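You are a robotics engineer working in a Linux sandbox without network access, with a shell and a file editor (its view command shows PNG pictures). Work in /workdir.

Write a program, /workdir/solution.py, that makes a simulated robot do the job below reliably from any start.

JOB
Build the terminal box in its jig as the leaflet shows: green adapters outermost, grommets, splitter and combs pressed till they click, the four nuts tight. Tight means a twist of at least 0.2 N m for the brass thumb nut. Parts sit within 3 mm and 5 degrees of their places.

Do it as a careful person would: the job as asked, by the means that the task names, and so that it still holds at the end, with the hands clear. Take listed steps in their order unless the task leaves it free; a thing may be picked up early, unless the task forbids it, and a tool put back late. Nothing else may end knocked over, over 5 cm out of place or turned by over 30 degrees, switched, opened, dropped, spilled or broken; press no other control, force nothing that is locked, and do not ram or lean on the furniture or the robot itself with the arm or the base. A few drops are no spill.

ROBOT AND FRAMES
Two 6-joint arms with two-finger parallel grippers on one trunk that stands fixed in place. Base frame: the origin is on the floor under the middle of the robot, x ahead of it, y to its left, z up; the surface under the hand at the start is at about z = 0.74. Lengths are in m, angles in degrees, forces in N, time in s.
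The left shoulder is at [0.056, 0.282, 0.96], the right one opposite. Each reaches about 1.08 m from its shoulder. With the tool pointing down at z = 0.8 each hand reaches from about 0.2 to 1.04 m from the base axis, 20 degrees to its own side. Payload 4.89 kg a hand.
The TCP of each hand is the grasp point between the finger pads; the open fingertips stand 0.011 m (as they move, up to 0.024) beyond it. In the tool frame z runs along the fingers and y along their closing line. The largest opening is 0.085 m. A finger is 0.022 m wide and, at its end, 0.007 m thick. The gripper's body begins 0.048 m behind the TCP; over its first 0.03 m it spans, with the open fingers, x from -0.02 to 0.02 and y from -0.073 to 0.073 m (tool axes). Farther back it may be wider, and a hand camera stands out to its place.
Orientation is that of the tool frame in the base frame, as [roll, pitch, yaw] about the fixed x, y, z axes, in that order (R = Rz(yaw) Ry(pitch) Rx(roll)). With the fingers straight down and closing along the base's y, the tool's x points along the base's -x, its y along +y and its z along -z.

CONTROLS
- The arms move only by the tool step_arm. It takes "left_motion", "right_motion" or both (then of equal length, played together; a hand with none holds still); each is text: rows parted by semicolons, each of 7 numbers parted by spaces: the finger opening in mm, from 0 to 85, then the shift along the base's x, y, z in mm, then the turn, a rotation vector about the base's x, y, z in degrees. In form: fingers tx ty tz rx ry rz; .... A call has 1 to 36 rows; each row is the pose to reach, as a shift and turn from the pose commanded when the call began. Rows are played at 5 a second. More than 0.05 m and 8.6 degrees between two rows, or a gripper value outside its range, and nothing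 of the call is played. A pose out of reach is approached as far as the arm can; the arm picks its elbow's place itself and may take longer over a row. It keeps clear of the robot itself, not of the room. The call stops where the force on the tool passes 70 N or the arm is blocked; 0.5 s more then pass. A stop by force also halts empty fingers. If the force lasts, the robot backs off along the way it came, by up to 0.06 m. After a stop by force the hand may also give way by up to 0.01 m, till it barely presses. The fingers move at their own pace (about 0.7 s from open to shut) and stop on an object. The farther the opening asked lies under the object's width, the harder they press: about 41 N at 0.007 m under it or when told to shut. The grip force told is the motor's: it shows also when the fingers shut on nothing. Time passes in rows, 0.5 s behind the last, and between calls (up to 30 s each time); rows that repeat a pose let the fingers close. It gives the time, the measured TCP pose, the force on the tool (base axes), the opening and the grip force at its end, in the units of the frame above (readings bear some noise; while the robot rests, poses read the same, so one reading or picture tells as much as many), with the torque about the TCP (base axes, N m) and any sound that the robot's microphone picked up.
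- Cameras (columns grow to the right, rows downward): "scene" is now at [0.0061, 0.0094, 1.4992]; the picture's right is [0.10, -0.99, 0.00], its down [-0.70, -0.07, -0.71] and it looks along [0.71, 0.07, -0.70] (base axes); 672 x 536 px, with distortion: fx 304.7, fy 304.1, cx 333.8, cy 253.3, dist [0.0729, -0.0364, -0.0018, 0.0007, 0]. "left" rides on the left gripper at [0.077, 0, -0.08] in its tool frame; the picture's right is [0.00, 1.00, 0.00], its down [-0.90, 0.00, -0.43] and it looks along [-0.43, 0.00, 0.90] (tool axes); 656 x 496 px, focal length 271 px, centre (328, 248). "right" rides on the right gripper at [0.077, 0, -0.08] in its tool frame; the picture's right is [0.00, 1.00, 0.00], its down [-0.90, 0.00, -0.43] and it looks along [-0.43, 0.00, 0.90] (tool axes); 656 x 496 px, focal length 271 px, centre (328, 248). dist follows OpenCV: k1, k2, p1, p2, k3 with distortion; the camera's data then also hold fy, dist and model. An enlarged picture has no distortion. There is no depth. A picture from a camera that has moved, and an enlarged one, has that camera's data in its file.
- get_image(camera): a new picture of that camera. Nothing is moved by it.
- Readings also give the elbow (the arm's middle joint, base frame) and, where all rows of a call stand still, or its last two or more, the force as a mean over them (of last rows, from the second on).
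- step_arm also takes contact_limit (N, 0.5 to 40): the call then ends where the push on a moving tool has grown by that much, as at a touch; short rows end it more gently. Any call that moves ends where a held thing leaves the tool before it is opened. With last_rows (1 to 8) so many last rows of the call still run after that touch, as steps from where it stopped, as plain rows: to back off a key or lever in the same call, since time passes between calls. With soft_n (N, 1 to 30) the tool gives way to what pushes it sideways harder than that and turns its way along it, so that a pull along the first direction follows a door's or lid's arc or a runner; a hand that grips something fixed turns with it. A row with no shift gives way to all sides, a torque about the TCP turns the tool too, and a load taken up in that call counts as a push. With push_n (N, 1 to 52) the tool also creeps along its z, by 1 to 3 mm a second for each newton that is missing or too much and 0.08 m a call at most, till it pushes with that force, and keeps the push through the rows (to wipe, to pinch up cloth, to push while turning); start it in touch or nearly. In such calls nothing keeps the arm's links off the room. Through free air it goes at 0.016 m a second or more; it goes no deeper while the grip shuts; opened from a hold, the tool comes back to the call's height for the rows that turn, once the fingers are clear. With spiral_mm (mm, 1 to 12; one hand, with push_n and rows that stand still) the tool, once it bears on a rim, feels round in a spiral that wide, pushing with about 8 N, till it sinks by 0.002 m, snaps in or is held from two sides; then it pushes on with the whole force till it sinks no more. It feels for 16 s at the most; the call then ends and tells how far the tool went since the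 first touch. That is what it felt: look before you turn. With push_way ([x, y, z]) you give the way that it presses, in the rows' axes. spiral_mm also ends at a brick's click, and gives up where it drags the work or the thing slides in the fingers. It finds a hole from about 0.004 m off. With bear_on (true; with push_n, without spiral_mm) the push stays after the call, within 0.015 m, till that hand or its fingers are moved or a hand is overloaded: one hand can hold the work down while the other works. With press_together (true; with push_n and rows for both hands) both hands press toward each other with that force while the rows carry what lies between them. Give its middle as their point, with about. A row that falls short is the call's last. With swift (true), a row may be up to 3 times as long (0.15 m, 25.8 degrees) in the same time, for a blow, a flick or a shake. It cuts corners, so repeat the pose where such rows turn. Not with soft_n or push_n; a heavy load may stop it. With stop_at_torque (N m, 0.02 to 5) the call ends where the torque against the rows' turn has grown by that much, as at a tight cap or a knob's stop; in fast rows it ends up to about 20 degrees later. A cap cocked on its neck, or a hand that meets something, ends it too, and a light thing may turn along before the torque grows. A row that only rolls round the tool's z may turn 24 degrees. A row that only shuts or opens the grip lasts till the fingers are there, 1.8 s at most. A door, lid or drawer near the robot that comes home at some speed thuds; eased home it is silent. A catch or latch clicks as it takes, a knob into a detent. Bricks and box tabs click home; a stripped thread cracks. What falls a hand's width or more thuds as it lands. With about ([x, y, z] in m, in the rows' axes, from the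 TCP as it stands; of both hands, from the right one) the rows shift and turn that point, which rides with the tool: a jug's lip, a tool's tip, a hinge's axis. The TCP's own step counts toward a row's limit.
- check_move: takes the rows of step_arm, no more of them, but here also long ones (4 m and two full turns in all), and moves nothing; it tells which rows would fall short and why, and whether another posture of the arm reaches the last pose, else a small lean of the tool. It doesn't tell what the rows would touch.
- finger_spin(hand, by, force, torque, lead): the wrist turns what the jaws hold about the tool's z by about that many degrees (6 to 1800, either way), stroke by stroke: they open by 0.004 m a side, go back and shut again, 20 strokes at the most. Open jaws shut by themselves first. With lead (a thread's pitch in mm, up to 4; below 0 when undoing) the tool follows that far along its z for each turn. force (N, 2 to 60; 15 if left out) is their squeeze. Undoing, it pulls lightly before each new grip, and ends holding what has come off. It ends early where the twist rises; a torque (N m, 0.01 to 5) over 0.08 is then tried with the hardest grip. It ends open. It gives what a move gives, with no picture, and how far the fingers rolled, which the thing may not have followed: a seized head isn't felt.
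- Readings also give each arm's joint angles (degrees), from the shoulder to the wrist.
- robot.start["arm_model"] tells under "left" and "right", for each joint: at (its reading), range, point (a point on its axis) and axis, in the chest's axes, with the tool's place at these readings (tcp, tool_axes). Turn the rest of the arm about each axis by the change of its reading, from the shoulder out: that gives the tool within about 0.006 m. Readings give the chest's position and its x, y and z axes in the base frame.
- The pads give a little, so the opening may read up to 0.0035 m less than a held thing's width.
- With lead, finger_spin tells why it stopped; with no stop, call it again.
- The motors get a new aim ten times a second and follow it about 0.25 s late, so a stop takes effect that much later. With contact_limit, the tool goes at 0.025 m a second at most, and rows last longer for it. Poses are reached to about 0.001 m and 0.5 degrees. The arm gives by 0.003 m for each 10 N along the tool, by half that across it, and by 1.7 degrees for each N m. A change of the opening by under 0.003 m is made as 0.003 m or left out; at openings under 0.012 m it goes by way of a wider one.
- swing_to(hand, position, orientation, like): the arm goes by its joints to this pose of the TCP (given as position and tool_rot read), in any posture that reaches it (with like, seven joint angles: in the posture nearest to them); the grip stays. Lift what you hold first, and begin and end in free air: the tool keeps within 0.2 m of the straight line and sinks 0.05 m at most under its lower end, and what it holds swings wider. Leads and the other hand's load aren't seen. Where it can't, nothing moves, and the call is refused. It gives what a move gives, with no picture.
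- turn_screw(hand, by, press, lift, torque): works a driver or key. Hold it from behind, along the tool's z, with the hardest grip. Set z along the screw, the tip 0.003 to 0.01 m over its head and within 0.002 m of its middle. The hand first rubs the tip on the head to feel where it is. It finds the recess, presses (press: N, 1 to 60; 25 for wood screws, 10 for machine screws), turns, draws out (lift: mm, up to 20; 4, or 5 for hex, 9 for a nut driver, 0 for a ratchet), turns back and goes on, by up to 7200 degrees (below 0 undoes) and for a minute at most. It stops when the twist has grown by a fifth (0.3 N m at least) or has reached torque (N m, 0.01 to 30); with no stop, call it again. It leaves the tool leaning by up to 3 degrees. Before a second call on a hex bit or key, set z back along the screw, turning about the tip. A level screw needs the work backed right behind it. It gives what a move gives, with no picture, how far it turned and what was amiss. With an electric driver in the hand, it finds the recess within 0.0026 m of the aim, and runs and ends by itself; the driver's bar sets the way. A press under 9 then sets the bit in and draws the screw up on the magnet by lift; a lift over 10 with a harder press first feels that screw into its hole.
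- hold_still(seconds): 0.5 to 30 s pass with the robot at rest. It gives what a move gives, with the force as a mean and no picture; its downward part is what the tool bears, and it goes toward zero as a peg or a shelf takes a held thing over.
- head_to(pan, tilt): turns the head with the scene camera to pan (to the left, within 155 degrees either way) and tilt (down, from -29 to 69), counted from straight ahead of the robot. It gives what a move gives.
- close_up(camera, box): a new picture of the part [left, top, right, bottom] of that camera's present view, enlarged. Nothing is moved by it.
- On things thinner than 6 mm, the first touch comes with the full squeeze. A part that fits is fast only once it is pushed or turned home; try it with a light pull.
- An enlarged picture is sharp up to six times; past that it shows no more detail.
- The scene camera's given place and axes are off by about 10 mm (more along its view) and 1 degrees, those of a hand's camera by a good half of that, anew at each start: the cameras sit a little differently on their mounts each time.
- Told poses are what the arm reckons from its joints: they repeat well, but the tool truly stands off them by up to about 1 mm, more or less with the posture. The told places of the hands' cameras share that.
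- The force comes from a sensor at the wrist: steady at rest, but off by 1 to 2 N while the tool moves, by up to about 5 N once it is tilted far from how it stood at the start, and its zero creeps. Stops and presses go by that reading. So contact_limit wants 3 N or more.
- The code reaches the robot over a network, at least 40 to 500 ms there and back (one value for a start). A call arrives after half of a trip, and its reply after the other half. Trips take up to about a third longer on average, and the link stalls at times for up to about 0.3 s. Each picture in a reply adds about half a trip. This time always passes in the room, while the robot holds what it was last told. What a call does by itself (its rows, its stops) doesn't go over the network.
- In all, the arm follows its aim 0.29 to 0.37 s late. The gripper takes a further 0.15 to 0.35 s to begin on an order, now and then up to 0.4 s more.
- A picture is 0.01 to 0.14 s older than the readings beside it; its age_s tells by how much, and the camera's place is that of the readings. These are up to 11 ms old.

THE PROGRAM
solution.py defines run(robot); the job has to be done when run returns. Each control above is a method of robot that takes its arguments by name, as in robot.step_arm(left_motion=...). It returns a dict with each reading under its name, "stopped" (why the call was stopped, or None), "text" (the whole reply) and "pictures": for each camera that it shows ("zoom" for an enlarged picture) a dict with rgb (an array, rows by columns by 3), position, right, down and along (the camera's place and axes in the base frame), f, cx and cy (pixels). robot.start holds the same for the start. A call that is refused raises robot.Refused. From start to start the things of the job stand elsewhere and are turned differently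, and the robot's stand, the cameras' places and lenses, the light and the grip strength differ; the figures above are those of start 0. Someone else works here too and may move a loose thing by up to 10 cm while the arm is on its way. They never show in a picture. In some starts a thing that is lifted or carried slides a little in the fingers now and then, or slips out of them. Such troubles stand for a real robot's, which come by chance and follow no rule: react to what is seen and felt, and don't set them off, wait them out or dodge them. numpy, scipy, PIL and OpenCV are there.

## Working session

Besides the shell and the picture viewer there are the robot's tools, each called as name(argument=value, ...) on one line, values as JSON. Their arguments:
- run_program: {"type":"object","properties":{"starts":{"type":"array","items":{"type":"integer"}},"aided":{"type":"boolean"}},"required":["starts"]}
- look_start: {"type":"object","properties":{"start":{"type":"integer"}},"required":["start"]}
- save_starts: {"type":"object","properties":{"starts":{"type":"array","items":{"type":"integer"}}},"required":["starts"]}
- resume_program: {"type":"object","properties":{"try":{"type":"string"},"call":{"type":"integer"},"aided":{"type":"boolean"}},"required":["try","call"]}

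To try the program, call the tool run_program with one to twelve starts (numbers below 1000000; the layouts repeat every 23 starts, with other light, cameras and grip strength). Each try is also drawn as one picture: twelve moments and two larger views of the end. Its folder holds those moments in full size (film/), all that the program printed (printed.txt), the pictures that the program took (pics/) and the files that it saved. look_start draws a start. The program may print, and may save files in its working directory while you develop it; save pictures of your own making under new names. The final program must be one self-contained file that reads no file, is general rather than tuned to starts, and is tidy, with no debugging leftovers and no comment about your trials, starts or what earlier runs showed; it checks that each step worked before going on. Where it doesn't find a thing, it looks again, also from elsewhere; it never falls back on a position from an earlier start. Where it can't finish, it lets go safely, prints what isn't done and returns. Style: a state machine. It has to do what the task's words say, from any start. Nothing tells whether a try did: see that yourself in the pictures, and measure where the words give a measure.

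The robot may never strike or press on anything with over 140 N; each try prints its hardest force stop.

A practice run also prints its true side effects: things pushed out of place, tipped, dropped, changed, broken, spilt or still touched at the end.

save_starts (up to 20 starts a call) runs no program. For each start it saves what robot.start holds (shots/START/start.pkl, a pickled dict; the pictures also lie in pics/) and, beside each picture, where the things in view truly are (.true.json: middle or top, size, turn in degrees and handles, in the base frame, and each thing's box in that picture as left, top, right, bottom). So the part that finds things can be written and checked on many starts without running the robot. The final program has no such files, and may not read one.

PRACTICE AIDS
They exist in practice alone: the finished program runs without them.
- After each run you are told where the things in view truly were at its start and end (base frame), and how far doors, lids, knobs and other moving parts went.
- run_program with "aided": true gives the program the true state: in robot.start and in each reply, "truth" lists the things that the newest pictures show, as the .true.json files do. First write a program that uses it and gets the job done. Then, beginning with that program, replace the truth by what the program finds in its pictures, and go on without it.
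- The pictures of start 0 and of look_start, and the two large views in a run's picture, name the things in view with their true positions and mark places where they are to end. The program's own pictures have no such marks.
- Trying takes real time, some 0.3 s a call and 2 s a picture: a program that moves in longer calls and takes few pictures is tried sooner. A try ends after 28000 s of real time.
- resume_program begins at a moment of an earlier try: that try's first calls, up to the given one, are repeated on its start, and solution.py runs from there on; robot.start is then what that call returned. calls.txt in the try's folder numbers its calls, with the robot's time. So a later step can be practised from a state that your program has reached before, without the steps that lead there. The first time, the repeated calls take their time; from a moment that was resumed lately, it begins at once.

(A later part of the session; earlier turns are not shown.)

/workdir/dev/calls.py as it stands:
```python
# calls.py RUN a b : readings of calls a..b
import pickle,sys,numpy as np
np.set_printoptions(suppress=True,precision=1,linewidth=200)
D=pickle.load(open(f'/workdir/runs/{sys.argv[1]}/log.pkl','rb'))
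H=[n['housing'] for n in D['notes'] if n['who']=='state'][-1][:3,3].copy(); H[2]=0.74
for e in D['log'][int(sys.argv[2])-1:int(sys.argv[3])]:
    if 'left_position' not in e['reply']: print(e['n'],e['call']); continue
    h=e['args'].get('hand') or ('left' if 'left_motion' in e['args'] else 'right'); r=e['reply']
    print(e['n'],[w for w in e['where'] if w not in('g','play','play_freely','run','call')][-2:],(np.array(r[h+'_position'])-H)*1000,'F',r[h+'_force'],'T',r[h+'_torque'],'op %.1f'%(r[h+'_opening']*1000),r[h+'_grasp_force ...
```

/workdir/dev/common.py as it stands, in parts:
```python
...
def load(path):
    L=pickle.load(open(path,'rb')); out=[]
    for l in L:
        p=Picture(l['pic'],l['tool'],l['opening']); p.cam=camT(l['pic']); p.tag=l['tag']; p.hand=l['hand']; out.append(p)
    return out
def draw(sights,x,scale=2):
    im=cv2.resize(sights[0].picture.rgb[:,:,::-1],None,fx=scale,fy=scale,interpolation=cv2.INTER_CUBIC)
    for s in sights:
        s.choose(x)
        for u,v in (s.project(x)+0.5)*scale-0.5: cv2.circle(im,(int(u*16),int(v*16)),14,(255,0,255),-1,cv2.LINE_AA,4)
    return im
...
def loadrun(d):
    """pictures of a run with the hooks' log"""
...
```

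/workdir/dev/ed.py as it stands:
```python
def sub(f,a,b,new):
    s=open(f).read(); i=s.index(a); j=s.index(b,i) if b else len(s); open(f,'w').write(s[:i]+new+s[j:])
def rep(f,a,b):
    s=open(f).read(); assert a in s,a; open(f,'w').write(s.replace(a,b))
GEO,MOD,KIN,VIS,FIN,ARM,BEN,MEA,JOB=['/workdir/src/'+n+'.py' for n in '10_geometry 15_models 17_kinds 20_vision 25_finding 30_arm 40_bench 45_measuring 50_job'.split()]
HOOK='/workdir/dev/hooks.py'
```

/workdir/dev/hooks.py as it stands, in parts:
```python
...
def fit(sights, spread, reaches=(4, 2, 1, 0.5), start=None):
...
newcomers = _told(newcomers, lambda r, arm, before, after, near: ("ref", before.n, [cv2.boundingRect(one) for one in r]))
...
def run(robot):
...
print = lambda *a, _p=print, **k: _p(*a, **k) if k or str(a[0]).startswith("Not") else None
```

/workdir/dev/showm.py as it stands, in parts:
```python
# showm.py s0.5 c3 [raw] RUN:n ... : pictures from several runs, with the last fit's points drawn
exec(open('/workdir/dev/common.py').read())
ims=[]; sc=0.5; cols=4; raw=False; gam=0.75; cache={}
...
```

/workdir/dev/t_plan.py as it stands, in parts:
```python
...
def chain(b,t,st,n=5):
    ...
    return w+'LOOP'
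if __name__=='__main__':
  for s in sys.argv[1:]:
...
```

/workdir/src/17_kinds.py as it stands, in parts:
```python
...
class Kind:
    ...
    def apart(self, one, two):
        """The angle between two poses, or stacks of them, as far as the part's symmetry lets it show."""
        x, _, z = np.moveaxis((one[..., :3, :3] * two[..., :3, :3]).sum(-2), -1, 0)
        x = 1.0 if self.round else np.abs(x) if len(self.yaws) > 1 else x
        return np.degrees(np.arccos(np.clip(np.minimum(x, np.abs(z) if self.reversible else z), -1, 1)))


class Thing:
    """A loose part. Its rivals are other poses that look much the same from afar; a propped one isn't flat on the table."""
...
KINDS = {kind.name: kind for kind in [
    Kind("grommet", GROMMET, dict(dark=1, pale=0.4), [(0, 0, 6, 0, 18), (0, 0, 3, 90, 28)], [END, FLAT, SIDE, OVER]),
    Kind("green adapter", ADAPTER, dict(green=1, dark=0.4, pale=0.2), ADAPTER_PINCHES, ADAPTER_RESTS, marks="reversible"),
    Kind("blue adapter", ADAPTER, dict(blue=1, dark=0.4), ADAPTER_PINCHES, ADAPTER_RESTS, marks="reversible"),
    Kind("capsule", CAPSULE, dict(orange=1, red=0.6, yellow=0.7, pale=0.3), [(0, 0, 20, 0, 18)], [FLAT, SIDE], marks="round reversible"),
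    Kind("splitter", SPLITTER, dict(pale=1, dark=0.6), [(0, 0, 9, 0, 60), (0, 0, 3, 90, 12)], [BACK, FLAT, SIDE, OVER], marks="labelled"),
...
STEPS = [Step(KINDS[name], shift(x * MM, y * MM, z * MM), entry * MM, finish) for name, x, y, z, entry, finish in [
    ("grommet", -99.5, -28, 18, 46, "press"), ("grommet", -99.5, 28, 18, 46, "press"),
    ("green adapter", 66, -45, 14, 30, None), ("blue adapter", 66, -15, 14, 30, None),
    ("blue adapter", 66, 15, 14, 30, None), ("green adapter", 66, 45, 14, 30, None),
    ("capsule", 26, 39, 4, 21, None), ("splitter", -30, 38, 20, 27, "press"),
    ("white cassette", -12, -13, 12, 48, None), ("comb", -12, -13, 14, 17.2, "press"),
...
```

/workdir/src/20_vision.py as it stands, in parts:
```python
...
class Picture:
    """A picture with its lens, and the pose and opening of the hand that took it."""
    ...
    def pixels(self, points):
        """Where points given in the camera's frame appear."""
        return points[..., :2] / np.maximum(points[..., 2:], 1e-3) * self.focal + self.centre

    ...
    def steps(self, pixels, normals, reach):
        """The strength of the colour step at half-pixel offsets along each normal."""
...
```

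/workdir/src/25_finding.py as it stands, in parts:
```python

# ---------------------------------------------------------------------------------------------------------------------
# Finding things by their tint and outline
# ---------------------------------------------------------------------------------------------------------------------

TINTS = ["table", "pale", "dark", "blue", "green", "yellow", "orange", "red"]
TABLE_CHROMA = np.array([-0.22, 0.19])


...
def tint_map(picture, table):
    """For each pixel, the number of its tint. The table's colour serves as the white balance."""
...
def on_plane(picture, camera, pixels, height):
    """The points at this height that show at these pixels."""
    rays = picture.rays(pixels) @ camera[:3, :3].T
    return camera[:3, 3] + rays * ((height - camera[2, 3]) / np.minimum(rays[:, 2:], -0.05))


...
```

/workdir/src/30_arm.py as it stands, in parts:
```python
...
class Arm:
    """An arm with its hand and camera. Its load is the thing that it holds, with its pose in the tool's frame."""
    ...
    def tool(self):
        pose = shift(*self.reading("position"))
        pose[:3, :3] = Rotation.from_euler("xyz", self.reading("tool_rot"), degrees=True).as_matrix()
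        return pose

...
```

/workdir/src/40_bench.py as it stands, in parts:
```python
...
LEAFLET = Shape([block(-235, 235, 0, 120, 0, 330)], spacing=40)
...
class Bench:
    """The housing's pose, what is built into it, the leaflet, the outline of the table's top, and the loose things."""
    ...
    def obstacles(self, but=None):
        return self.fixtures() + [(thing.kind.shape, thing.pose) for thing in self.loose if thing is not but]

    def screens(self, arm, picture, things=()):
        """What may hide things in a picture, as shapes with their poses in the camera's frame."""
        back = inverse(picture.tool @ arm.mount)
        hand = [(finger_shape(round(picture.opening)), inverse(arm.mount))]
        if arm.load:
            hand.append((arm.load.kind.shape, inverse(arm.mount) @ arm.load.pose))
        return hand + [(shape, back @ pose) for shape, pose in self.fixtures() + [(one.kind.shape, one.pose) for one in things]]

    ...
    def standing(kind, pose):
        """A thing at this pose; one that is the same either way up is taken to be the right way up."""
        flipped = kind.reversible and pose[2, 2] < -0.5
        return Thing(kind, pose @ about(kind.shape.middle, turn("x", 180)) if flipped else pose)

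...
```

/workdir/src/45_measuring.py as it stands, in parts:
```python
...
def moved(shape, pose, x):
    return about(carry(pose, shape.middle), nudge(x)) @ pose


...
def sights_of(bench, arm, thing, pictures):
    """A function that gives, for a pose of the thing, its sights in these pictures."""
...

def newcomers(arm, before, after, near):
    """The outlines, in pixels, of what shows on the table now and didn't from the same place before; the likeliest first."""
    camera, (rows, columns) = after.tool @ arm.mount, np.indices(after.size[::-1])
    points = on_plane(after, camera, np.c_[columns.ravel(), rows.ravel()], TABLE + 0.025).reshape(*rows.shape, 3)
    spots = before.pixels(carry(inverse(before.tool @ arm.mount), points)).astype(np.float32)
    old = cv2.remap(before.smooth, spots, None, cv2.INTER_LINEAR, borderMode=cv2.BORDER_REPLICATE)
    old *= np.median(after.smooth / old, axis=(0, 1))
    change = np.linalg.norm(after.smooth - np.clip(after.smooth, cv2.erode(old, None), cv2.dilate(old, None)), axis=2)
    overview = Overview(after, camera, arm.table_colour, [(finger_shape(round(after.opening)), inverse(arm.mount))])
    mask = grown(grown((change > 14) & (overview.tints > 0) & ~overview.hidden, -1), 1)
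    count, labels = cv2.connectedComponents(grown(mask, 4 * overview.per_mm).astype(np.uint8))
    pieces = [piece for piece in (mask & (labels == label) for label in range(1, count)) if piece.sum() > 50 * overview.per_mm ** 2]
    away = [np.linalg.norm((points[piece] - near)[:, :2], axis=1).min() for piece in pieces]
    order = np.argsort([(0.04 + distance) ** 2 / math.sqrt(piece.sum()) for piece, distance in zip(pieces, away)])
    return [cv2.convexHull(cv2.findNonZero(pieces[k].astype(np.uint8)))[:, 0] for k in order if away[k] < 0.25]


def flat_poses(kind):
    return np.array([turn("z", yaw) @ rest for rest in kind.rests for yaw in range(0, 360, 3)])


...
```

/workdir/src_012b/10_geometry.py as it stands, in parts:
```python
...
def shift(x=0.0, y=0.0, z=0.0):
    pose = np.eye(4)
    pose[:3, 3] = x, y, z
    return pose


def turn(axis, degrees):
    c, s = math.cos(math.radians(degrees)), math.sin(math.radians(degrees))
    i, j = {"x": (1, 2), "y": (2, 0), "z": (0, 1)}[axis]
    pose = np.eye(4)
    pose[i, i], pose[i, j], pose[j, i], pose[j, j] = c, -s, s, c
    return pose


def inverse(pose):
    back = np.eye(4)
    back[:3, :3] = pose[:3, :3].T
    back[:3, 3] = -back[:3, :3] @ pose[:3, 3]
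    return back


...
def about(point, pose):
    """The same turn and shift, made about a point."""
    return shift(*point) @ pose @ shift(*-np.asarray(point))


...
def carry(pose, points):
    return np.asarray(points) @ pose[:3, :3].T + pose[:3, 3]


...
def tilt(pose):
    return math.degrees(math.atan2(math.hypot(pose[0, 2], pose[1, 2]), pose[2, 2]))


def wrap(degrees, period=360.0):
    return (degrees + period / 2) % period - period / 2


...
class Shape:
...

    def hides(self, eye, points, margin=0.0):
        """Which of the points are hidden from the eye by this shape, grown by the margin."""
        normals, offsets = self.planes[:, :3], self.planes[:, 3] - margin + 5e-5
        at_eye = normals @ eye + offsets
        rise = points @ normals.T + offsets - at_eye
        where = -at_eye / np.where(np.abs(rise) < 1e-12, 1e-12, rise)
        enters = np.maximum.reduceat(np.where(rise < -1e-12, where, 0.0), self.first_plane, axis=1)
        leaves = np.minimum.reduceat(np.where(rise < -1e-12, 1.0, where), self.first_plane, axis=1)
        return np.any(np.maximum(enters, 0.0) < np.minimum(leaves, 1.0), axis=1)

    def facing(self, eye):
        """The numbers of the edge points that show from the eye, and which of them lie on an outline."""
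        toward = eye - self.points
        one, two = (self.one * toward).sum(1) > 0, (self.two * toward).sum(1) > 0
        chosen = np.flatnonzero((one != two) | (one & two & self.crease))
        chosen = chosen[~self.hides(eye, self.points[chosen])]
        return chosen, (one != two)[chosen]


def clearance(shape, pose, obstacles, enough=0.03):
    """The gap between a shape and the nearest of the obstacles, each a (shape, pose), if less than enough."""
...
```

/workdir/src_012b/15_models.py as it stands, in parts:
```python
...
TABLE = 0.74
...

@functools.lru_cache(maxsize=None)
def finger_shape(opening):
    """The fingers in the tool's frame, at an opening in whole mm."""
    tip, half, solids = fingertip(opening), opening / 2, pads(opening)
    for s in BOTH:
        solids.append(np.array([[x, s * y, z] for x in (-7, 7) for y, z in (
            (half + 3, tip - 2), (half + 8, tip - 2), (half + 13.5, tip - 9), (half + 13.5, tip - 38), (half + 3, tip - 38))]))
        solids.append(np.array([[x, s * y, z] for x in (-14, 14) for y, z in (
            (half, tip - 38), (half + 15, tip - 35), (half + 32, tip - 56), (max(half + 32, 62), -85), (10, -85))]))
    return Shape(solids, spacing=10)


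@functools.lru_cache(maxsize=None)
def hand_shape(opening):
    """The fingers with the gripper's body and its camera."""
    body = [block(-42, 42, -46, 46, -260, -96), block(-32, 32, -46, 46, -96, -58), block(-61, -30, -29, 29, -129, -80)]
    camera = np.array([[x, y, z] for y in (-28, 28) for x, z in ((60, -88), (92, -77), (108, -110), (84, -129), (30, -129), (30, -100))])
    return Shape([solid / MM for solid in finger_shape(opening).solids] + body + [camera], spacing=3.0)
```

View /workdir/v/a.png

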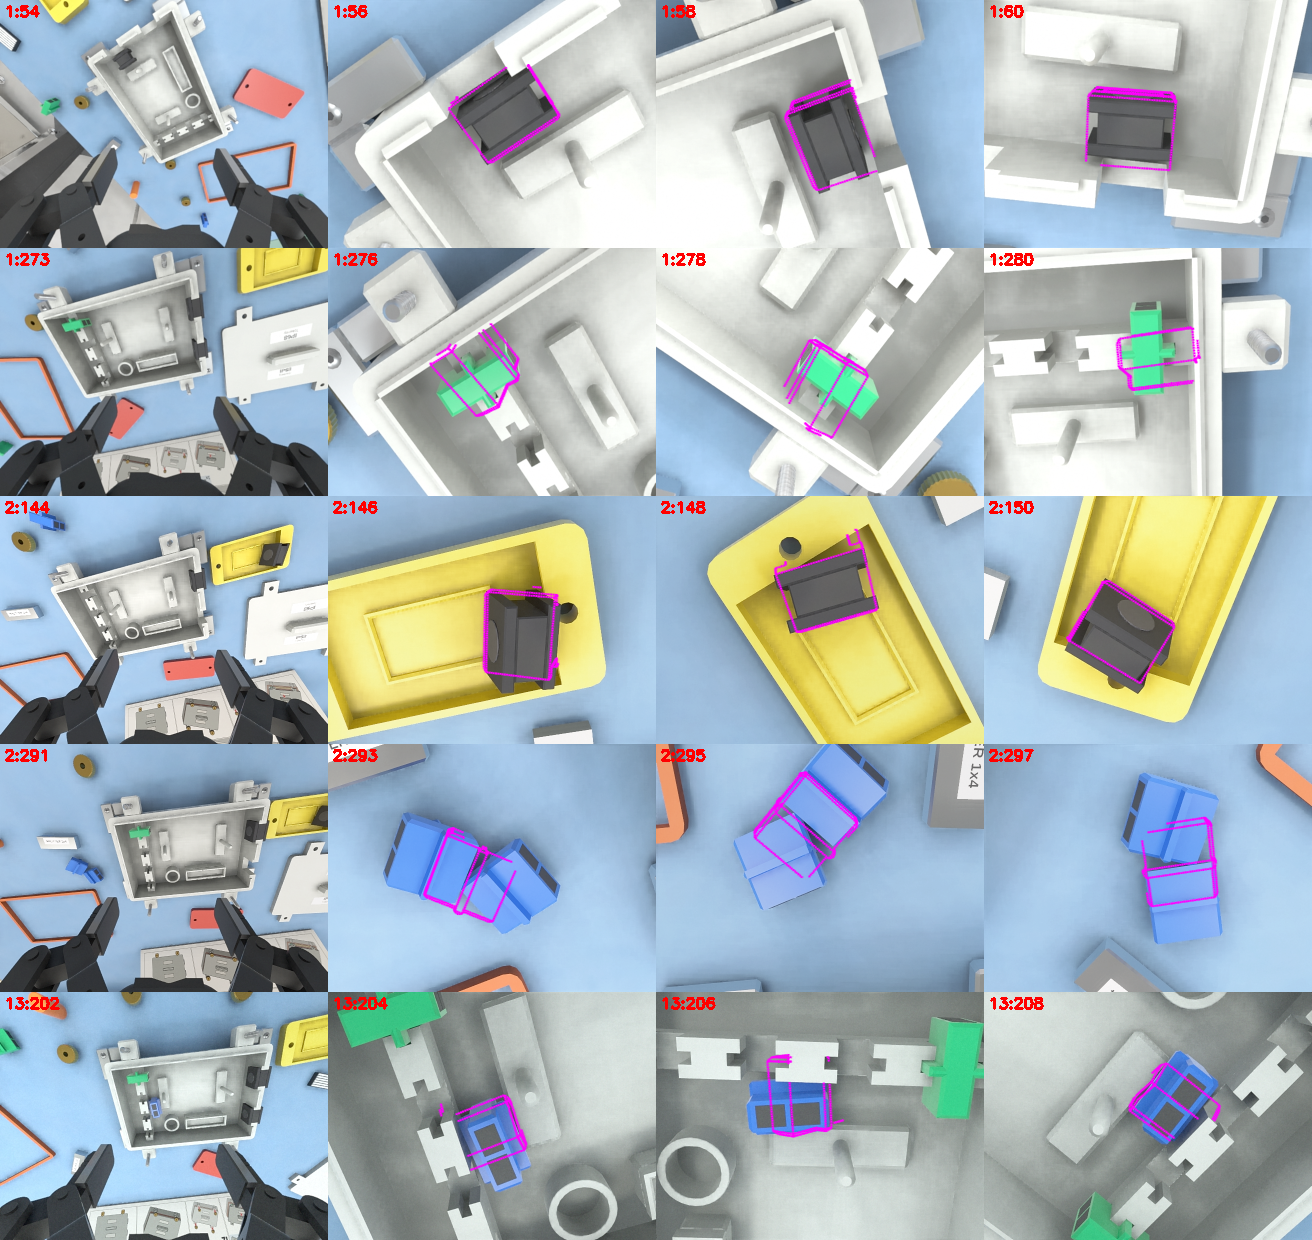

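```bash
cd /workdir && export OMP_NUM_THREADS=1 && cat > dev/cases.py <<'E'
# cases.py RUN : first LOCATE of each step
import sys,glob,re
for d in sorted(glob.glob(f'/workdir/runs/{sys.argv[1]}_start*')):
    o=[]; first=False; kind=''
    for l in open(d+'/trace.txt'):
        w=l.split()
        if len(w)<2: continue
        if 'has slipped' in l: first=True
        if w[1] in('LOCATE',): kind=' '.join(w[2:-2])[:5]
        if w[1]=='fit_fallen=' and first: o.append(kind+w[0]+w[2]); first=False
    print(d.split('start')[-1],' '.join(o))
E
python3 dev/cases.py 013; python3 dev/showm.py 013 c6 s0.34 $(python3 - <<'E'
import subprocess,re
o=subprocess.run('python3 /workdir/dev/cases.py 013',shell=True,capture_output=True,text=True).stdout
print(' '.join(l.split()[0]+':'+','.join(re.findall(r'\[(\d+)\]',l)) for l in o.splitlines() if l.split()[0] in '0 3 7 11 14 17 15 16 5'.split()))
E
)
```

```text
0 comb[65]0.69 comb[90]0.00 yello[126]0.42 gaske[442]0.09 cover[544]0.11
1 gromm[60]0.44 gromm[199]0.46 green[280]0.23 blue [415]0.09 blue [507]0.19 green[639]0.22 capsu[779]0.71
11 comb[66]0.21 yello[164]0.35
13 blue [208]0.33 blue [307]0.32
14 white[43]0.70 comb[157]0.00 lid[303]0.47 cover[394]0.15
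15 gromm[73]0.23 gromm[171]0.19 green[279]0.25 blue [422]0.22 capsu[666]0.40 split[785]0.24
16 green[186]0.34 green[345]0.25 split[673]0.63
17 white[46]0.24 comb[187]0.00 yello[252]0.27 lid[554]0.22 cover[672]0.19
2 gromm[150]0.46 blue [252]0.77 blue [297]0.40 green[459]0.22 capsu[603]0.82
3 white[54]0.26 comb[118]0.33 yello[209]0.20 comb[371]0.13
5 split[436]0.49
7 yello[90]0.18 gaske[358]0.27
```

View /workdir/v/a.png

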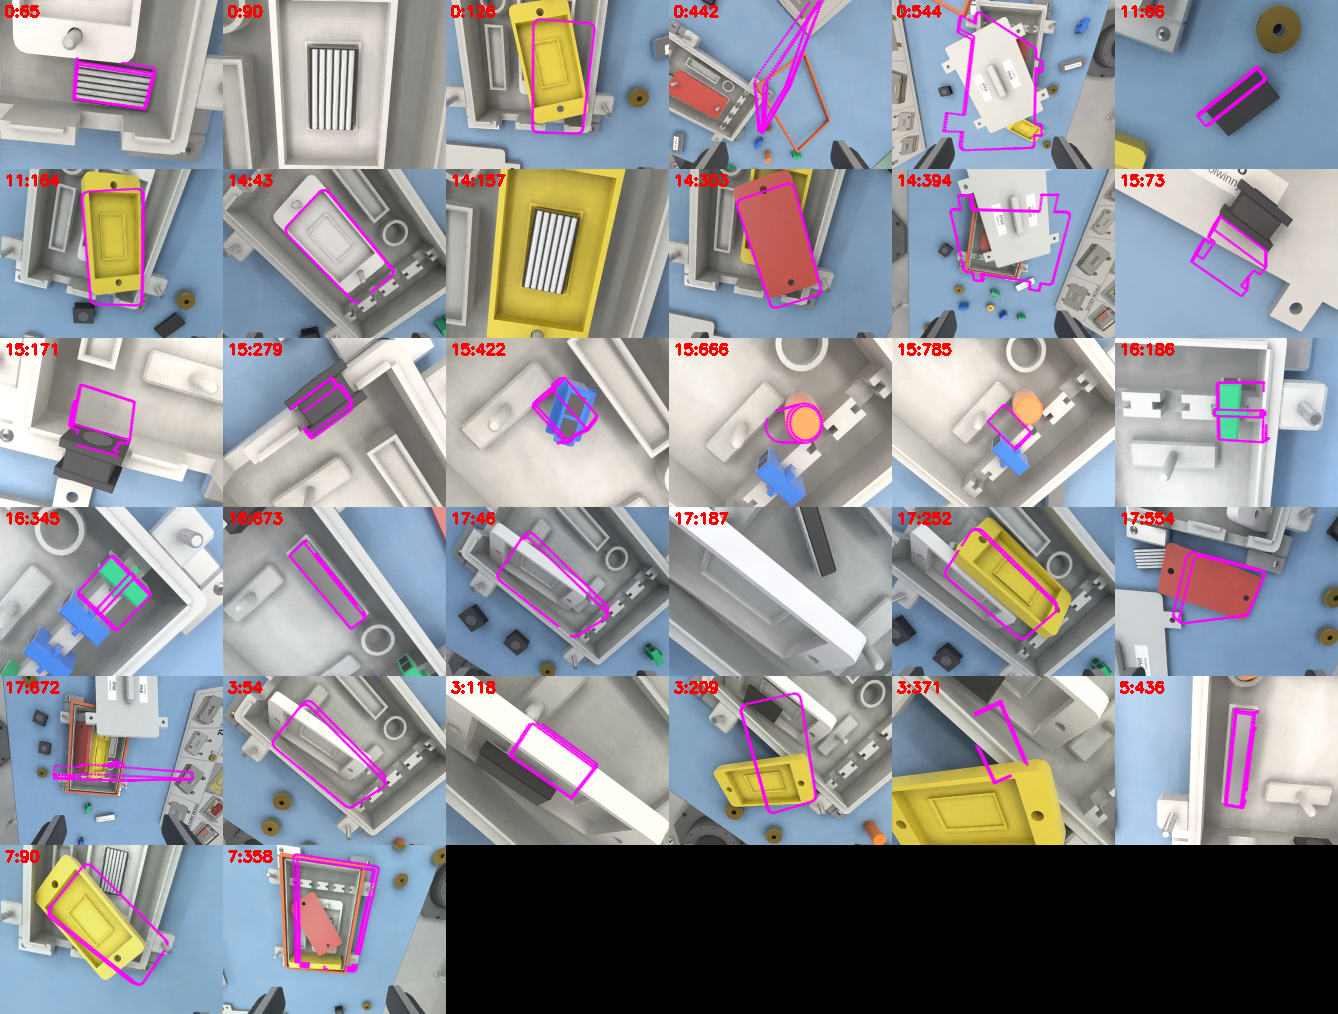

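```bash
cd /workdir && export OMP_NUM_THREADS=1 OPENBLAS_NUM_THREADS=1 && cat > /tmp/e.py <<'E'
exec(open('/workdir/dev/ed.py').read())
sub(GEO,'    def hides(self','    def facing','''    def meets(self, eye, points):
        """The share of the way from the eye to each point at which this shape is met; 1 where it isn't."""
        normals, offsets = self.planes[:, :3], self.planes[:, 3] + 5e-5
        at_eye = normals @ eye + offsets
        rise = points @ normals.T + offsets - at_eye
        where = -at_eye / np.where(np.abs(rise) < 1e-12, 1e-12, rise)
        enters = np.maximum(np.maximum.reduceat(np.where(rise < -1e-12, where, 0.0), self.first_plane, axis=1), 0.0)
        leaves = np.minimum.reduceat(np.where(rise < -1e-12, 1.0, where), self.first_plane, axis=1)
        return np.where(enters < np.minimum(leaves, 1.0), enters, 1.0).min(1)

    def hides(self, eye, points):
        return self.meets(eye, points) < 1.0

''')
s=open(MEA).read(); i=s.index('def newcomers'); j=s.index('def flat_poses')
new=s[i:j]; open(MEA,'w').write(s[:i].rstrip()+'\n')
open('/workdir/src/47_fallen.py','w').write('''

# ---------------------------------------------------------------------------------------------------------------------
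# Finding a part that has fallen and may lie anyhow
# ---------------------------------------------------------------------------------------------------------------------

'''+new+'''@functools.lru_cache(maxsize=None)
def aspects(shape, count=400, points=48):
    """Directions all round a shape, and for each: edge points that show from there, their tangents, and the edges' length."""
    z, angle = 1 - (2 * np.arange(count) + 1) / count, np.arange(count) * math.pi * (3 - math.sqrt(5))
    directions = np.c_[np.sqrt(1 - z * z) * np.cos(angle), np.sqrt(1 - z * z) * np.sin(angle), z]
    picks, lengths = [], []
    for direction in directions:
        chosen, outer = shape.facing(shape.middle + 0.25 * direction)
        across = np.linalg.norm(np.cross(shape.tangents[chosen], direction), axis=1)
        run = np.cumsum(shape.share[chosen] * across * np.where(outer, 1.0, 0.4))
        picks.append(chosen[np.searchsorted(run, (np.arange(points) + 0.5) / points * run[-1])])
        lengths.append(run[-1])
    return [np.float32(one) for one in (directions, shape.points[picks] - shape.middle, shape.tangents[picks], lengths)]


class Evidence:
    """A shrunk picture: how near each pixel is to an edge of each direction, its tint, and the depth of what is known."""

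    SHRINK, BINS = 3, 8

    def __init__(self, bench, arm, picture, kind):
        self.shape, self.back = kind.shape, np.float32(inverse(picture.tool @ arm.mount))
        self.focal, self.centre = picture.focal / self.SHRINK, (picture.centre + 0.5) / self.SHRINK
        small = cv2.resize(picture.smooth, None, fx=1 / self.SHRINK, fy=1 / self.SHRINK, interpolation=cv2.INTER_AREA)
        dx, dy = cv2.Sobel(small, -1, 1, 0), cv2.Sobel(small, -1, 0, 1)
        edges = cv2.Canny(np.int16(dx), np.int16(dy), 12, 24, L2gradient=True) > 0
        bins = (np.arctan2(2 * (dx * dy).sum(2), (dx * dx - dy * dy).sum(2)) / (2 * math.pi) + 0.5) * self.BINS - 0.5
        self.distances = np.array([cv2.distanceTransform(np.uint8(~edges | (np.abs(wrap(bins - k, self.BINS)) > 0.9)), cv2.DIST_L2, 5)
                                   for k in range(self.BINS)])
        fitting = np.float32([max(kind.tints.get(name, 0), kind.underside.get(name, 0)) for name in TINTS])
        self.tinted = cv2.resize(fitting[tint_map(picture, arm.table_colour)], edges.shape[::-1], interpolation=cv2.INTER_AREA)
        rows, columns = np.indices((picture.size[1] // 8, picture.size[0] // 8)) * 8 + 3.5
        ends = carry(self.back, on_plane(picture, picture.tool @ arm.mount, np.c_[columns.ravel(), rows.ravel()], TABLE))
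        ways = [shape.meets(inverse(pose)[:3, 3], carry(inverse(pose), ends)) for shape, pose in bench.screens(arm, picture, bench.loose)]
        self.depth = cv2.resize(cv2.dilate(np.float32(np.min(ways, 0) * ends[:, 2]).reshape(rows.shape), None), edges.shape[::-1])

    def scorer(self, blur):
        """A function that rates many poses at once, given as turns and middles, forgiving errors of so many pixels."""
        near = np.exp(-(self.distances / blur) ** 2 / 2)
        tinted = cv2.GaussianBlur(cv2.dilate(self.tinted, np.ones((2 * round(blur / 2) + 3,) * 2)), (0, 0), blur / 2)
        worth = np.array([one - 0.7 * cv2.blur(one, (round(6 * blur) + 9,) * 2) - 0.2 - (1 - tinted) for one in near])
        directions, points, tangents, lengths = aspects(self.shape)

        def score(turns, middles):
            turns, middles = (self.back[:3, :3] @ turns).transpose(0, 2, 1), carry(self.back, middles)[:, None]
            aspect = np.argmin((middles * turns).sum(2) @ directions.T, axis=1)
            x, y, z = (points[aspect] @ turns + middles).transpose(2, 0, 1)
            tx, ty, tz = (tangents[aspect] @ turns).transpose(2, 0, 1)
            bins = np.floor(np.arctan2(ty * z - y * tz, tx * z - x * tz) * (self.BINS / math.pi)).astype(int) % self.BINS
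            columns = np.clip(x / z * self.focal + self.centre[0], 0, worth.shape[2] - 1).astype(int)
            rows = np.clip(y / z * self.focal + self.centre[1], 0, worth.shape[1] - 1).astype(int)
            return np.where(z > self.depth[rows, columns] + 0.004, -0.25, worth[bins, rows, columns]).mean(1) * lengths[aspect]
        return score


def flat_poses(kind):
    return np.array([turn("z", yaw) @ rest for rest in kind.rests for yaw in range(0, 360, 3)])


def fallen_poses(bench, arm, kind, pictures, eye, point):
    """The likeliest poses of a part that shows near a point from an eye: many are tried, and the best are bettered by small steps."""
    def rate(turns, middles, blur):
        scorers = [view.scorer(blur) for view in views]
        batches = zip(*(np.array_split(np.float32(many), len(turns) // 2000 + 1) for many in (turns, middles)))
        return np.concatenate([sum(score(*batch) for score in scorers) for batch in batches])

    def swings(count, angle):
        return Rotation.from_rotvec(chance.normal(0, angle, (count, 3))).as_matrix()

    shape, chance, count = kind.shape, np.random.default_rng(), 100000
    views = [Evidence(bench, arm, picture, kind) for picture in pictures]
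    pixel = np.linalg.norm(carry(views[0].back, point)) / views[0].focal
    turns = np.vstack([swings(count, 0.2) @ chance.choice(flat_poses(kind))[:3, :3] if 0 else swings(count, 0.2) @ chance.choice(flat_poses(kind), count)[:, :3, :3], swings(count, 2.0)])
    heights = TABLE + np.abs(turns[:, 2]) @ (shape.high - shape.middle) + chance.uniform(-0.004, 0.055, len(turns))
    middles = eye + (point - eye) * ((heights - eye[2]) / (point - eye)[2])[:, None]
    middles[:, :2] += chance.normal(0, 0.002 + 0.15 * shape.radius, (len(turns), 2))
    scores = rate(turns, middles, 6.0)
    for keep, blur in ((2000, 5.0), (1200, 4.0), (700, 3.0), (400, 2.5), (250, 2.0), (150, 1.5), (100, 1.2), (100, 1.0)):
        best, tries = np.argsort(-scores)[:keep], 30000 // keep
        stride = blur * pixel * 0.6
        turns = swings(keep * tries, stride / shape.radius * 1.3) @ np.repeat(turns[best], tries, 0)
        middles = np.repeat(middles[best], tries, 0) + chance.normal(0, stride, (keep * tries, 3)) * [1, 1, 1.5]
        scores = rate(turns, middles, blur)
        best = scores.reshape(keep, tries).argmax(1) + tries * np.arange(keep)
        turns, middles, scores = turns[best], middles[best], scores[best]
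    for _ in range(6):
        best, pose = np.argmax(scores), np.eye(4)
        pose[:3, :3] = turns[best]
        yield shift(*middles[best]) @ pose @ shift(*-shape.middle)
        scores[(kind.apart(turns, pose) < 8) & (np.linalg.norm(middles - middles[best], axis=1) < 4 * pixel)] = -math.inf


def fit_fallen(bench, arm, kind, guesses, pictures):
    """The thing that the pictures show near one of the guesses or turned over; its score is the share of its edges found."""
    def best_of(poses):
        fits = [(fit(sights(pose), [3, 3, 3, 5, 5, 5], (max(2.0, 30 * shape.radius), 1.5, 1, 0.5)), pose) for pose in poses]
        found, pose = max(fits, key=lambda one: one[0].evidence)
        return moved(shape, pose, found.x), found.support

    shape, sights = kind.shape, sights_of(bench, arm, Thing(kind, guesses[0]), pictures)
    pose, _ = best_of(guesses)
    pose, support = best_of([pose] + [pose @ about(shape.middle, turn(axis, 180)) for axis in "xyz"])
    middle, flat = carry(pose, shape.middle), min(flat_poses(kind), key=lambda one: kind.apart(one, pose))
    if kind.apart(flat, pose) < 6 and middle[2] < TABLE + carry(flat, shape.middle)[2] + 0.0015:
        return Thing(kind, shift(*middle[:2], TABLE) @ flat, support)
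    return Thing(kind, pose, support, propped=True)
'''.replace("swings(count, 0.2) @ chance.choice(flat_poses(kind))[:3, :3] if 0 else ",""))
s=open('/workdir/dev/ed.py').read()
open('/workdir/dev/ed.py','a').write("FAL='/workdir/src/47_fallen.py'\n")
E
python3 /tmp/e.py && cat > dev/mkcases.py <<'E'
# mkcases.py RUN : saves each first LOCATE as cases/RUN_START_N.pkl
exec(open('/workdir/dev/common.py').read())
import os,re
os.makedirs('/workdir/cases',exist_ok=True)
for d in sorted(glob.glob(f'/workdir/runs/{sys.argv[1]}_start*')):
    D=pickle.load(open(d+'/log.pkl','rb')); P={p.n:p for p in loadrun(d)}; first=False
    for l in open(d+'/trace.txt'):
        w=l.split()
        if len(w)<2: continue
        n=int(w[0].strip('[]')) if w[0][0]=='[' and w[0][-1]==']' else 0
        if 'has slipped' in l: first=True
        if w[1]=='newcomers=': ref,after=int(w[3]),n
        if w[1]=='fit_fallen=' and first:
            first=False; st=[x for x in D['notes'] if x['who']=='state' and x['n']<n][-1]
            ns=[k for k in P if k<=n][-3:]
            pics=[dict(data=dict(rgb=P[k].rgb,f=P[k].focal,cx=P[k].centre[0]+0.5,cy=P[k].centre[1]+0.5),tool=P[k].tool,opening=P[k].opening) for k in [ref,after]+ns]
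            pickle.dump(dict(state=st,pics=pics,hand=P[n].hand),open(f'/workdir/cases/{sys.argv[1]}_{d.split("start")[-1]}_{n}.pkl','wb'))
E
python3 dev/mkcases.py 013; cat > dev/t_fall.py <<'E'
# t_fall.py CASE... : the search on saved cases; overlays go to v/f_CASE.png
exec(open('/workdir/dev/common.py').read())
import time
def case(name):
    C=pickle.load(open(f'/workdir/cases/{name}.pkl','rb')); st=C['state']; k=C['hand']=='right'
    arms=[Arm(None,h) for h in('left','right')]
    for a,m,c in zip(arms,st['mounts'],st['colours']): a.mount,a.table_colour=m,c
    b=Bench(); b.housing=st['housing']; b.top=st['top']; b.loose=[Thing(KINDS[a],p,sc) for a,p,sc in st['loose']]
    b.built=[(KINDS[a].shape,s) for a,s in st['built']]; b.leaflet=[(LEAFLET,p) for p in st['leaflet']]
    return b,arms,arms[k],KINDS[st['kind']],[Picture(p['data'],p['tool'],p['opening']) for p in C['pics']],np.r_[st['astray'][:2],TABLE+0.025]
if __name__=='__main__':
  for name in sys.argv[1:]:
    b,arms,arm,kind,P,near=case(name); t0=time.process_time()
    rims=newcomers(arm,P[0],P[1],near); cam=P[1].tool@arm.mount
    rim=rims[0]; point=on_plane(P[1],cam,[(rim.min(0)+rim.max(0))/2],TABLE+0.025)[0]
    g=list(fallen_poses(b,arm,kind,P[2:],cam[:3,3],point)); t1=time.process_time()
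    t=fit_fallen(b,arm,kind,g,P[2:]); pickle.dump((t.pose,t.score,t.propped),open(f'/workdir/cases/{name}.res','wb'))
    print('%s %s %.2f%s gap%.0f %.0f+%.0fs'%(name[4:],kind.name[:5],t.score,'' if t.propped else 'F',1000*clearance(kind.shape,t.pose,b.obstacles()),t1-t0,time.process_time()-t1),end=' | ',flush=True)
    im=[draw([s],np.zeros(6),0.5) for s in sights_of(b,arm,t,P[2:])(t.pose)]
    w=P[1].rgb[:,:,::-1].copy(); cv2.polylines(w,[rim.astype(np.int32)],True,(255,0,255),1); u,v=np.clip(rim.mean(0).astype(int)-[164,124],0,[328,248])
    im=[w[v:v+248,u:u+328].copy()]+im
    for i in im: cv2.putText(i,'%s %.2f'%(name[4:],t.score),(4,20),0,0.7,(0,0,255),2)
    cv2.imwrite(f'/workdir/v/f_{name}.png',np.hstack(im))
E
time (ls cases | grep pkl | sed 's/.pkl//' | xargs -P2 -n25 timeout 550 python3 dev/t_fall.py)
```

```text
17_554 lid 0.78 gap1 4+1s | 0_126 yello 0.82 gap-0 4+2s | 17_672 cover 0.79 gap1 4+1s | 0_442 gaske 0.81 gap1 4+2s | 1_199 gromm 0.74 gap0 4+2s | 0_544 cover 0.82 gap1 4+2s | 0_65 comb 0.83 gap1 4+1s | 1_280 green 0.67 gap-0 4+2s | 0_90 comb 0.87 gap-1 3+1s | 1_415 blue  0.64 gap0 4+2s | 11_164 yello 0.75 gap-0 4+2s | 1_507 blue  0.68 gap-0 4+2s | 11_66 comb 0.67F gap-4 4+1s | 1_60 gromm 0.72 gap1 4+2s | 13_208 blue  0.76 gap0 4+2s | 1_639 green 0.64 gap0 4+1s | 13_307 blue  0.79 gap0 4+2s | 1_779 capsu 0.70 gap-0 4+1s | 14_157 comb 0.66 gap-2 4+1s | 2_150 gromm 0.86 gap0 3+2s | 14_303 lid 0.79 gap1 4+1s | 2_252 blue  0.77 gap-0 3+2s | 14_394 cover 0.73 gap1 3+1s | 2_297 blue  0.73 gap-3 3+1s | 2_459 green 0.75 gap-0 3+2s | 14_43 white 0.87 gap-5 4+2s | 2_603 capsu 0.82 gap-0 3+1s | 15_171 gromm 0.78 gap-0 4+2s | 3_118 comb 0.39 gap-3 3+1s | 15_279 green 0.23 gap-6 4+1s | 3_209 yello 0.87 gap-1 4+1s | 15_422 blue  0.78 gap1 4+2s | 3_371 comb 0.62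 gap-4 4+1s | 15_666 capsu 0.80 gap1 4+1s | 3_54 white 0.83 gap-0 3+1s | 15_73 gromm 0.75 gap0 3+2s | 5_436 split 0.69 gap-5 4+1s | 15_785 split 0.40 gap-3 3+1s | 7_358 gaske 0.73 gap-1 4+2s | 16_186 green 0.70 gap-0 4+2s | 7_90 yello 0.84 gap-0 3+2s | 16_345 green 0.72 gap-0 3+2s | 16_673 split 0.66 gap-6 3+1s | 17_187 comb 0.38 gap9 3+1s | 17_252 yello 0.73 gap0 3+1s | 17_46 white 0.81 gap-0 3+1s | 
real	2m10.525s
user	3m52.441s
sys	0m2.667s
```

```bash
cd /workdir && python3 - <<'E'
import cv2,glob,numpy as np
names='14_43 5_436 16_673 11_66 2_297 14_157 3_371 15_279'.split()
ims=[cv2.resize(cv2.imread(f'v/f_013_{n}.png'),None,fx=0.5,fy=0.5,interpolation=cv2.INTER_AREA) for n in names]
top=np.vstack([np.hstack(ims[k:k+2]) for k in range(0,8,2)])
rest=[cv2.resize(cv2.imread(f)[:,656:984],(164,124),interpolation=cv2.INTER_AREA) for f in sorted(glob.glob('v/f_013*')) if f[8:-4] not in names]
rest+= [rest[0]*0]*(-len(rest)%8)
cv2.imwrite('v/a.png',np.vstack([top]+[np.hstack(rest[k:k+8]) for k in range(0,len(rest),8)]))
E
```

```text
(no output)
```

View /workdir/v/a.png

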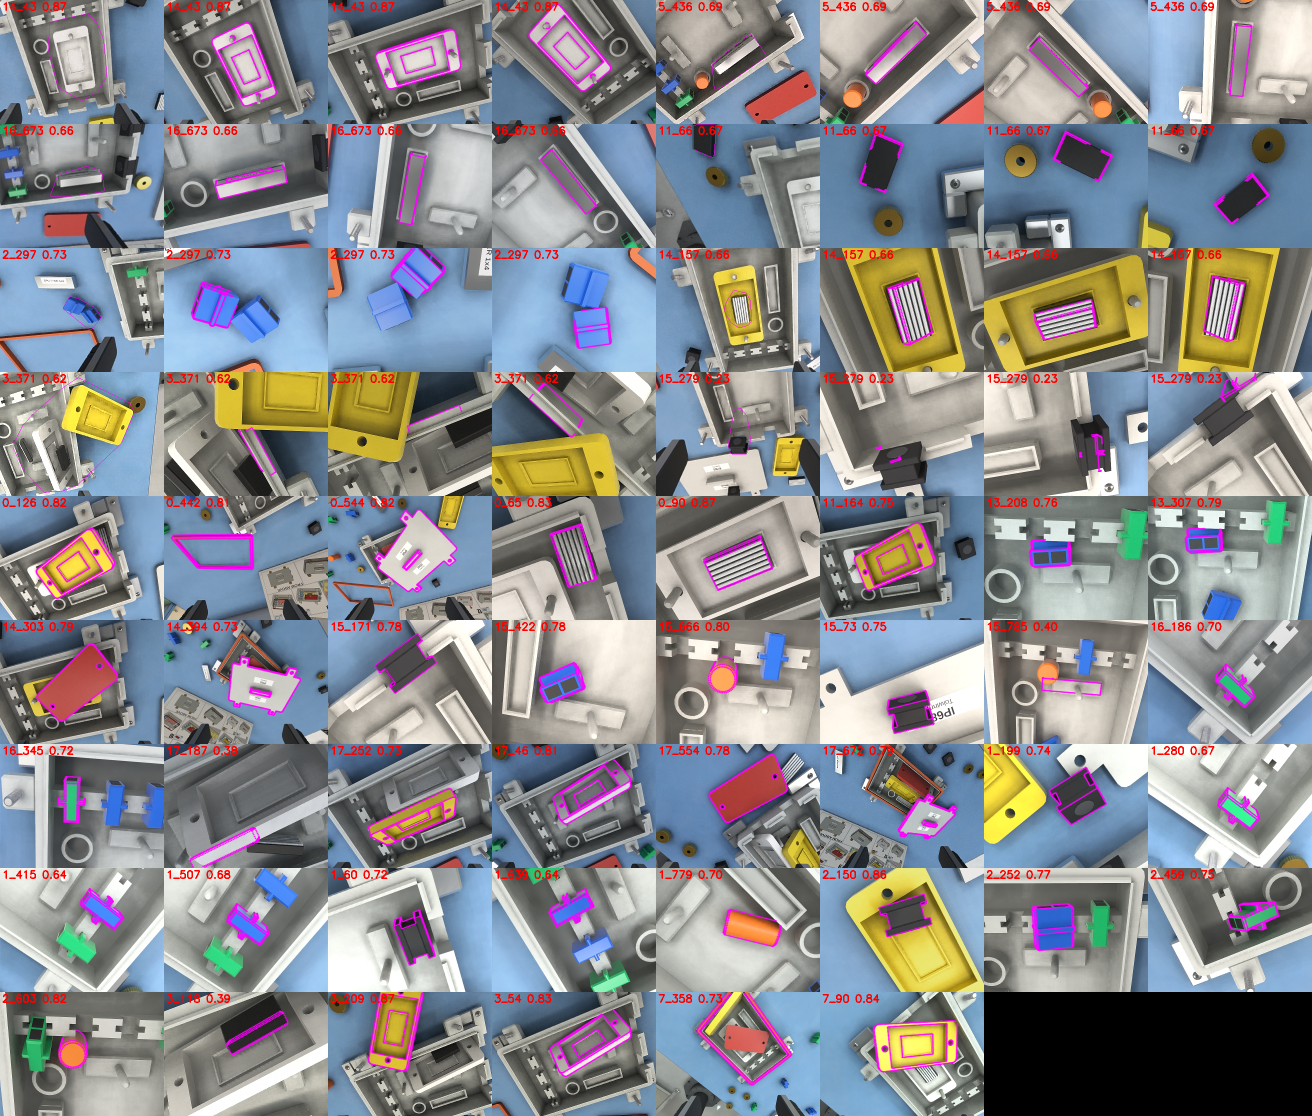

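```bash
cd /workdir && export OMP_NUM_THREADS=1 OPENBLAS_NUM_THREADS=1 && cat > dev/t_salv.py <<'E'
exec(open('/workdir/dev/t_fall.py').read().split("if __name__")[0])
exec(open('/workdir/dev/t_plan.py').read().split("arms=[Arm")[1].split("\n",1)[1].split("if __name__")[0])
def setup(name):
    b,arms,arm,kind,P,near=case(name); pose,score,propped=pickle.load(open(f'/workdir/cases/{name}.res','rb'))
    t=Thing(kind,b.standing(kind,pose).pose,propped=propped); b.loose=[o for o in b.loose if o.score>0.6 and clearance(kind.shape,pose,[(o.kind.shape,o.pose)])>-0.002]+[t]
    st=min((s for s in STEPS if s.kind is kind and not any(a is kind.shape and np.allclose(c,s.seat) for a,c in b.built)),key=lambda s:np.linalg.norm(carry(b.housing@s.seat,kind.shape.middle)-t.middle))
    return b,arms,t,st,score
if __name__=='__main__':
  for name in sys.argv[1:]:
    b,arms,t,st,score=setup(name); kind=t.kind
    if score<0.6: continue
    seat=b.housing@st.seat; off=(t.middle-carry(seat,kind.shape.middle))*1000
    if kind.apart(t.pose,seat)<5 and np.hypot(*off[:2])<2.5 and off[2]<3.5: print(name[4:],kind.name[:5],'seated %.1f'%off[2],end=' | '); continue
    t0=time.process_time(); w=chain(b,t,st)
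    print(name[4:],kind.name[:5],w,'%.0fs'%(time.process_time()-t0),(carry(inverse(b.housing),t.middle)*1000).round(),round(tilt(t.pose))) if w=='NONE' else print(name[4:],kind.name[:5],w,'%.0fs'%(time.process_time()-t0),end=' | ',flush=True)
E
time (ls cases | grep pkl | sed 's/.pkl//' | xargs -P2 -n25 timeout 550 python3 dev/t_salv.py)
```

```text
17_554 lid l0>5/5,L 1s | 17_672 cover l15>6/13,L 0s | 0_126 yello l18>3/16,L 1s | 1_199 gromm l30>15/12,L 0s | 0_442 gaske r15>6/8,R 0s | 0_544 cover l4>9/20,L 1s | 1_280 green seated 1.1 | 1_415 blue  seated 1.2 | 1_507 blue  seated -0.1 | 1_60 gromm l0>0/11,L 5s | 1_639 green l0>0/12,L 2s | 1_779 capsu l0>0/12,l15>14/0,l15>14/0,l45>44/1,L 4s | 2_150 gromm l15>0/7,L 2s | 2_252 blue  r0>13/10,l45>44/0,L 3s | 2_297 blue  l15>2/2,r44>45/0,L 1s | 0_65 comb NONE 4s [-82. -33.   9.] 1
0_90 comb seated 2.6 | 11_164 yello l25>0/20,L 12s | 11_66 comb l45>45/1,l45>45/2,L 0s | 13_208 blue  l0>0/10,r45>44/0,L 4s | 13_307 blue  l0>0/10,r45>45/0,L 4s | 14_157 comb l45>9/12,r45>44/0,L 2s | 14_303 lid l5>8/13,L 0s | 14_394 cover l4>7/21,L 1s | 2_459 green l26>2/11,L 12s | 2_603 capsu l0>0/10,L 2s | 14_43 white seated 0.5 | 15_171 gromm l9>5/10,L 2s | 3_209 yello l18>3/13,L 0s | 15_422 blue  l0>0/13,l45>44/0,L 4s | 3_371 comb l15>0/9,l44>45/0,L 6s | 3_54 white NONE 0s [-26. -30.  34.] 52
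5_436 split seated -0.1 | 7_358 gaske seated 1.0 | 7_90 yello l17>1/13,L 1s | 15_666 capsu l0>0/10,L 2s | 15_73 gromm l0>0/7,L 0s | 16_186 green seated 0.3 | 16_345 green seated 0.0 | 16_673 split l1>6/15,L 29s | 17_252 yello NONE 0s [ 3.  4. 39.] 48
17_46 white NONE 0s [-31. -32.  30.] 53
real	1m9.534s
user	1m47.175s
sys	0m0.329s
```

```bash
cd /workdir && grep -B12 -m2 "lid isn't between" runs/013_start14/trace.txt | cut -c1-190 | tail -8; n=$(grep -m1 "lid isn't between" runs/013_start14/trace.txt | tr -d '[]' | cut -d' ' -f1); python3 dev/calls.py 013_start14 $((n-4)) $n | cut -c1-200;  python3 dev/showm.py 013 14:$((n-5)) 5:205 2:609 13:320 13:489,490,492 13:436
```

```text
[250] RECOVER lid left t=696
[251]     plan left stage [973.75 203.55] -> [761.39 399.77] tilt 39 roll 107->83 w 56.0 op 74.6 cpu 0.3
[251] AIM lid left t=698
[254]     sup 263(89)
[254]     plan left stage [975.49 204.89] -> [753.75 403.65] tilt 40 roll 105->81 w 56.0 op 72.7 cpu 0.9
[254] PICK lid left t=702
[256]      fit_loose [ 0.  -0.1 -0.   0.   0.  -0.1] ev 361 sup [0.89 0.67] 732
[261] MISHAP the lid isn't between the fingers
246 ['pick', 'move'] [189.6  25.1  34.3] F [-0.6, -0.2, -0.3] T [0.04, -0.12, -0.12] op 74.9 0.1   
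247 ['_noted_lower', 'lower'] [188.5  26.   23.3] F [-0.4, -0.7, -0.4] T [0.11, -0.12, -0.07] op 74.9 0.1   
248 ['pick', 'move'] [189.5  25.1  21.9] F [-0.9, -0.4, -0.5] T [0.07, -0.16, -0.14] op 74.9 0.0   
249 ['pick', 'fingers'] [189.4  24.8  24.5] F [-0.6, -1.2, 3.3] T [0.14, -0.07, -0.11] op 59.2 44.4   
250 ['release', 'fingers'] [189.2  24.6  24.4] F [-1.2, -0.5, -0.4] T [0.07, -0.19, -0.15] op 74.9 0.1   
```

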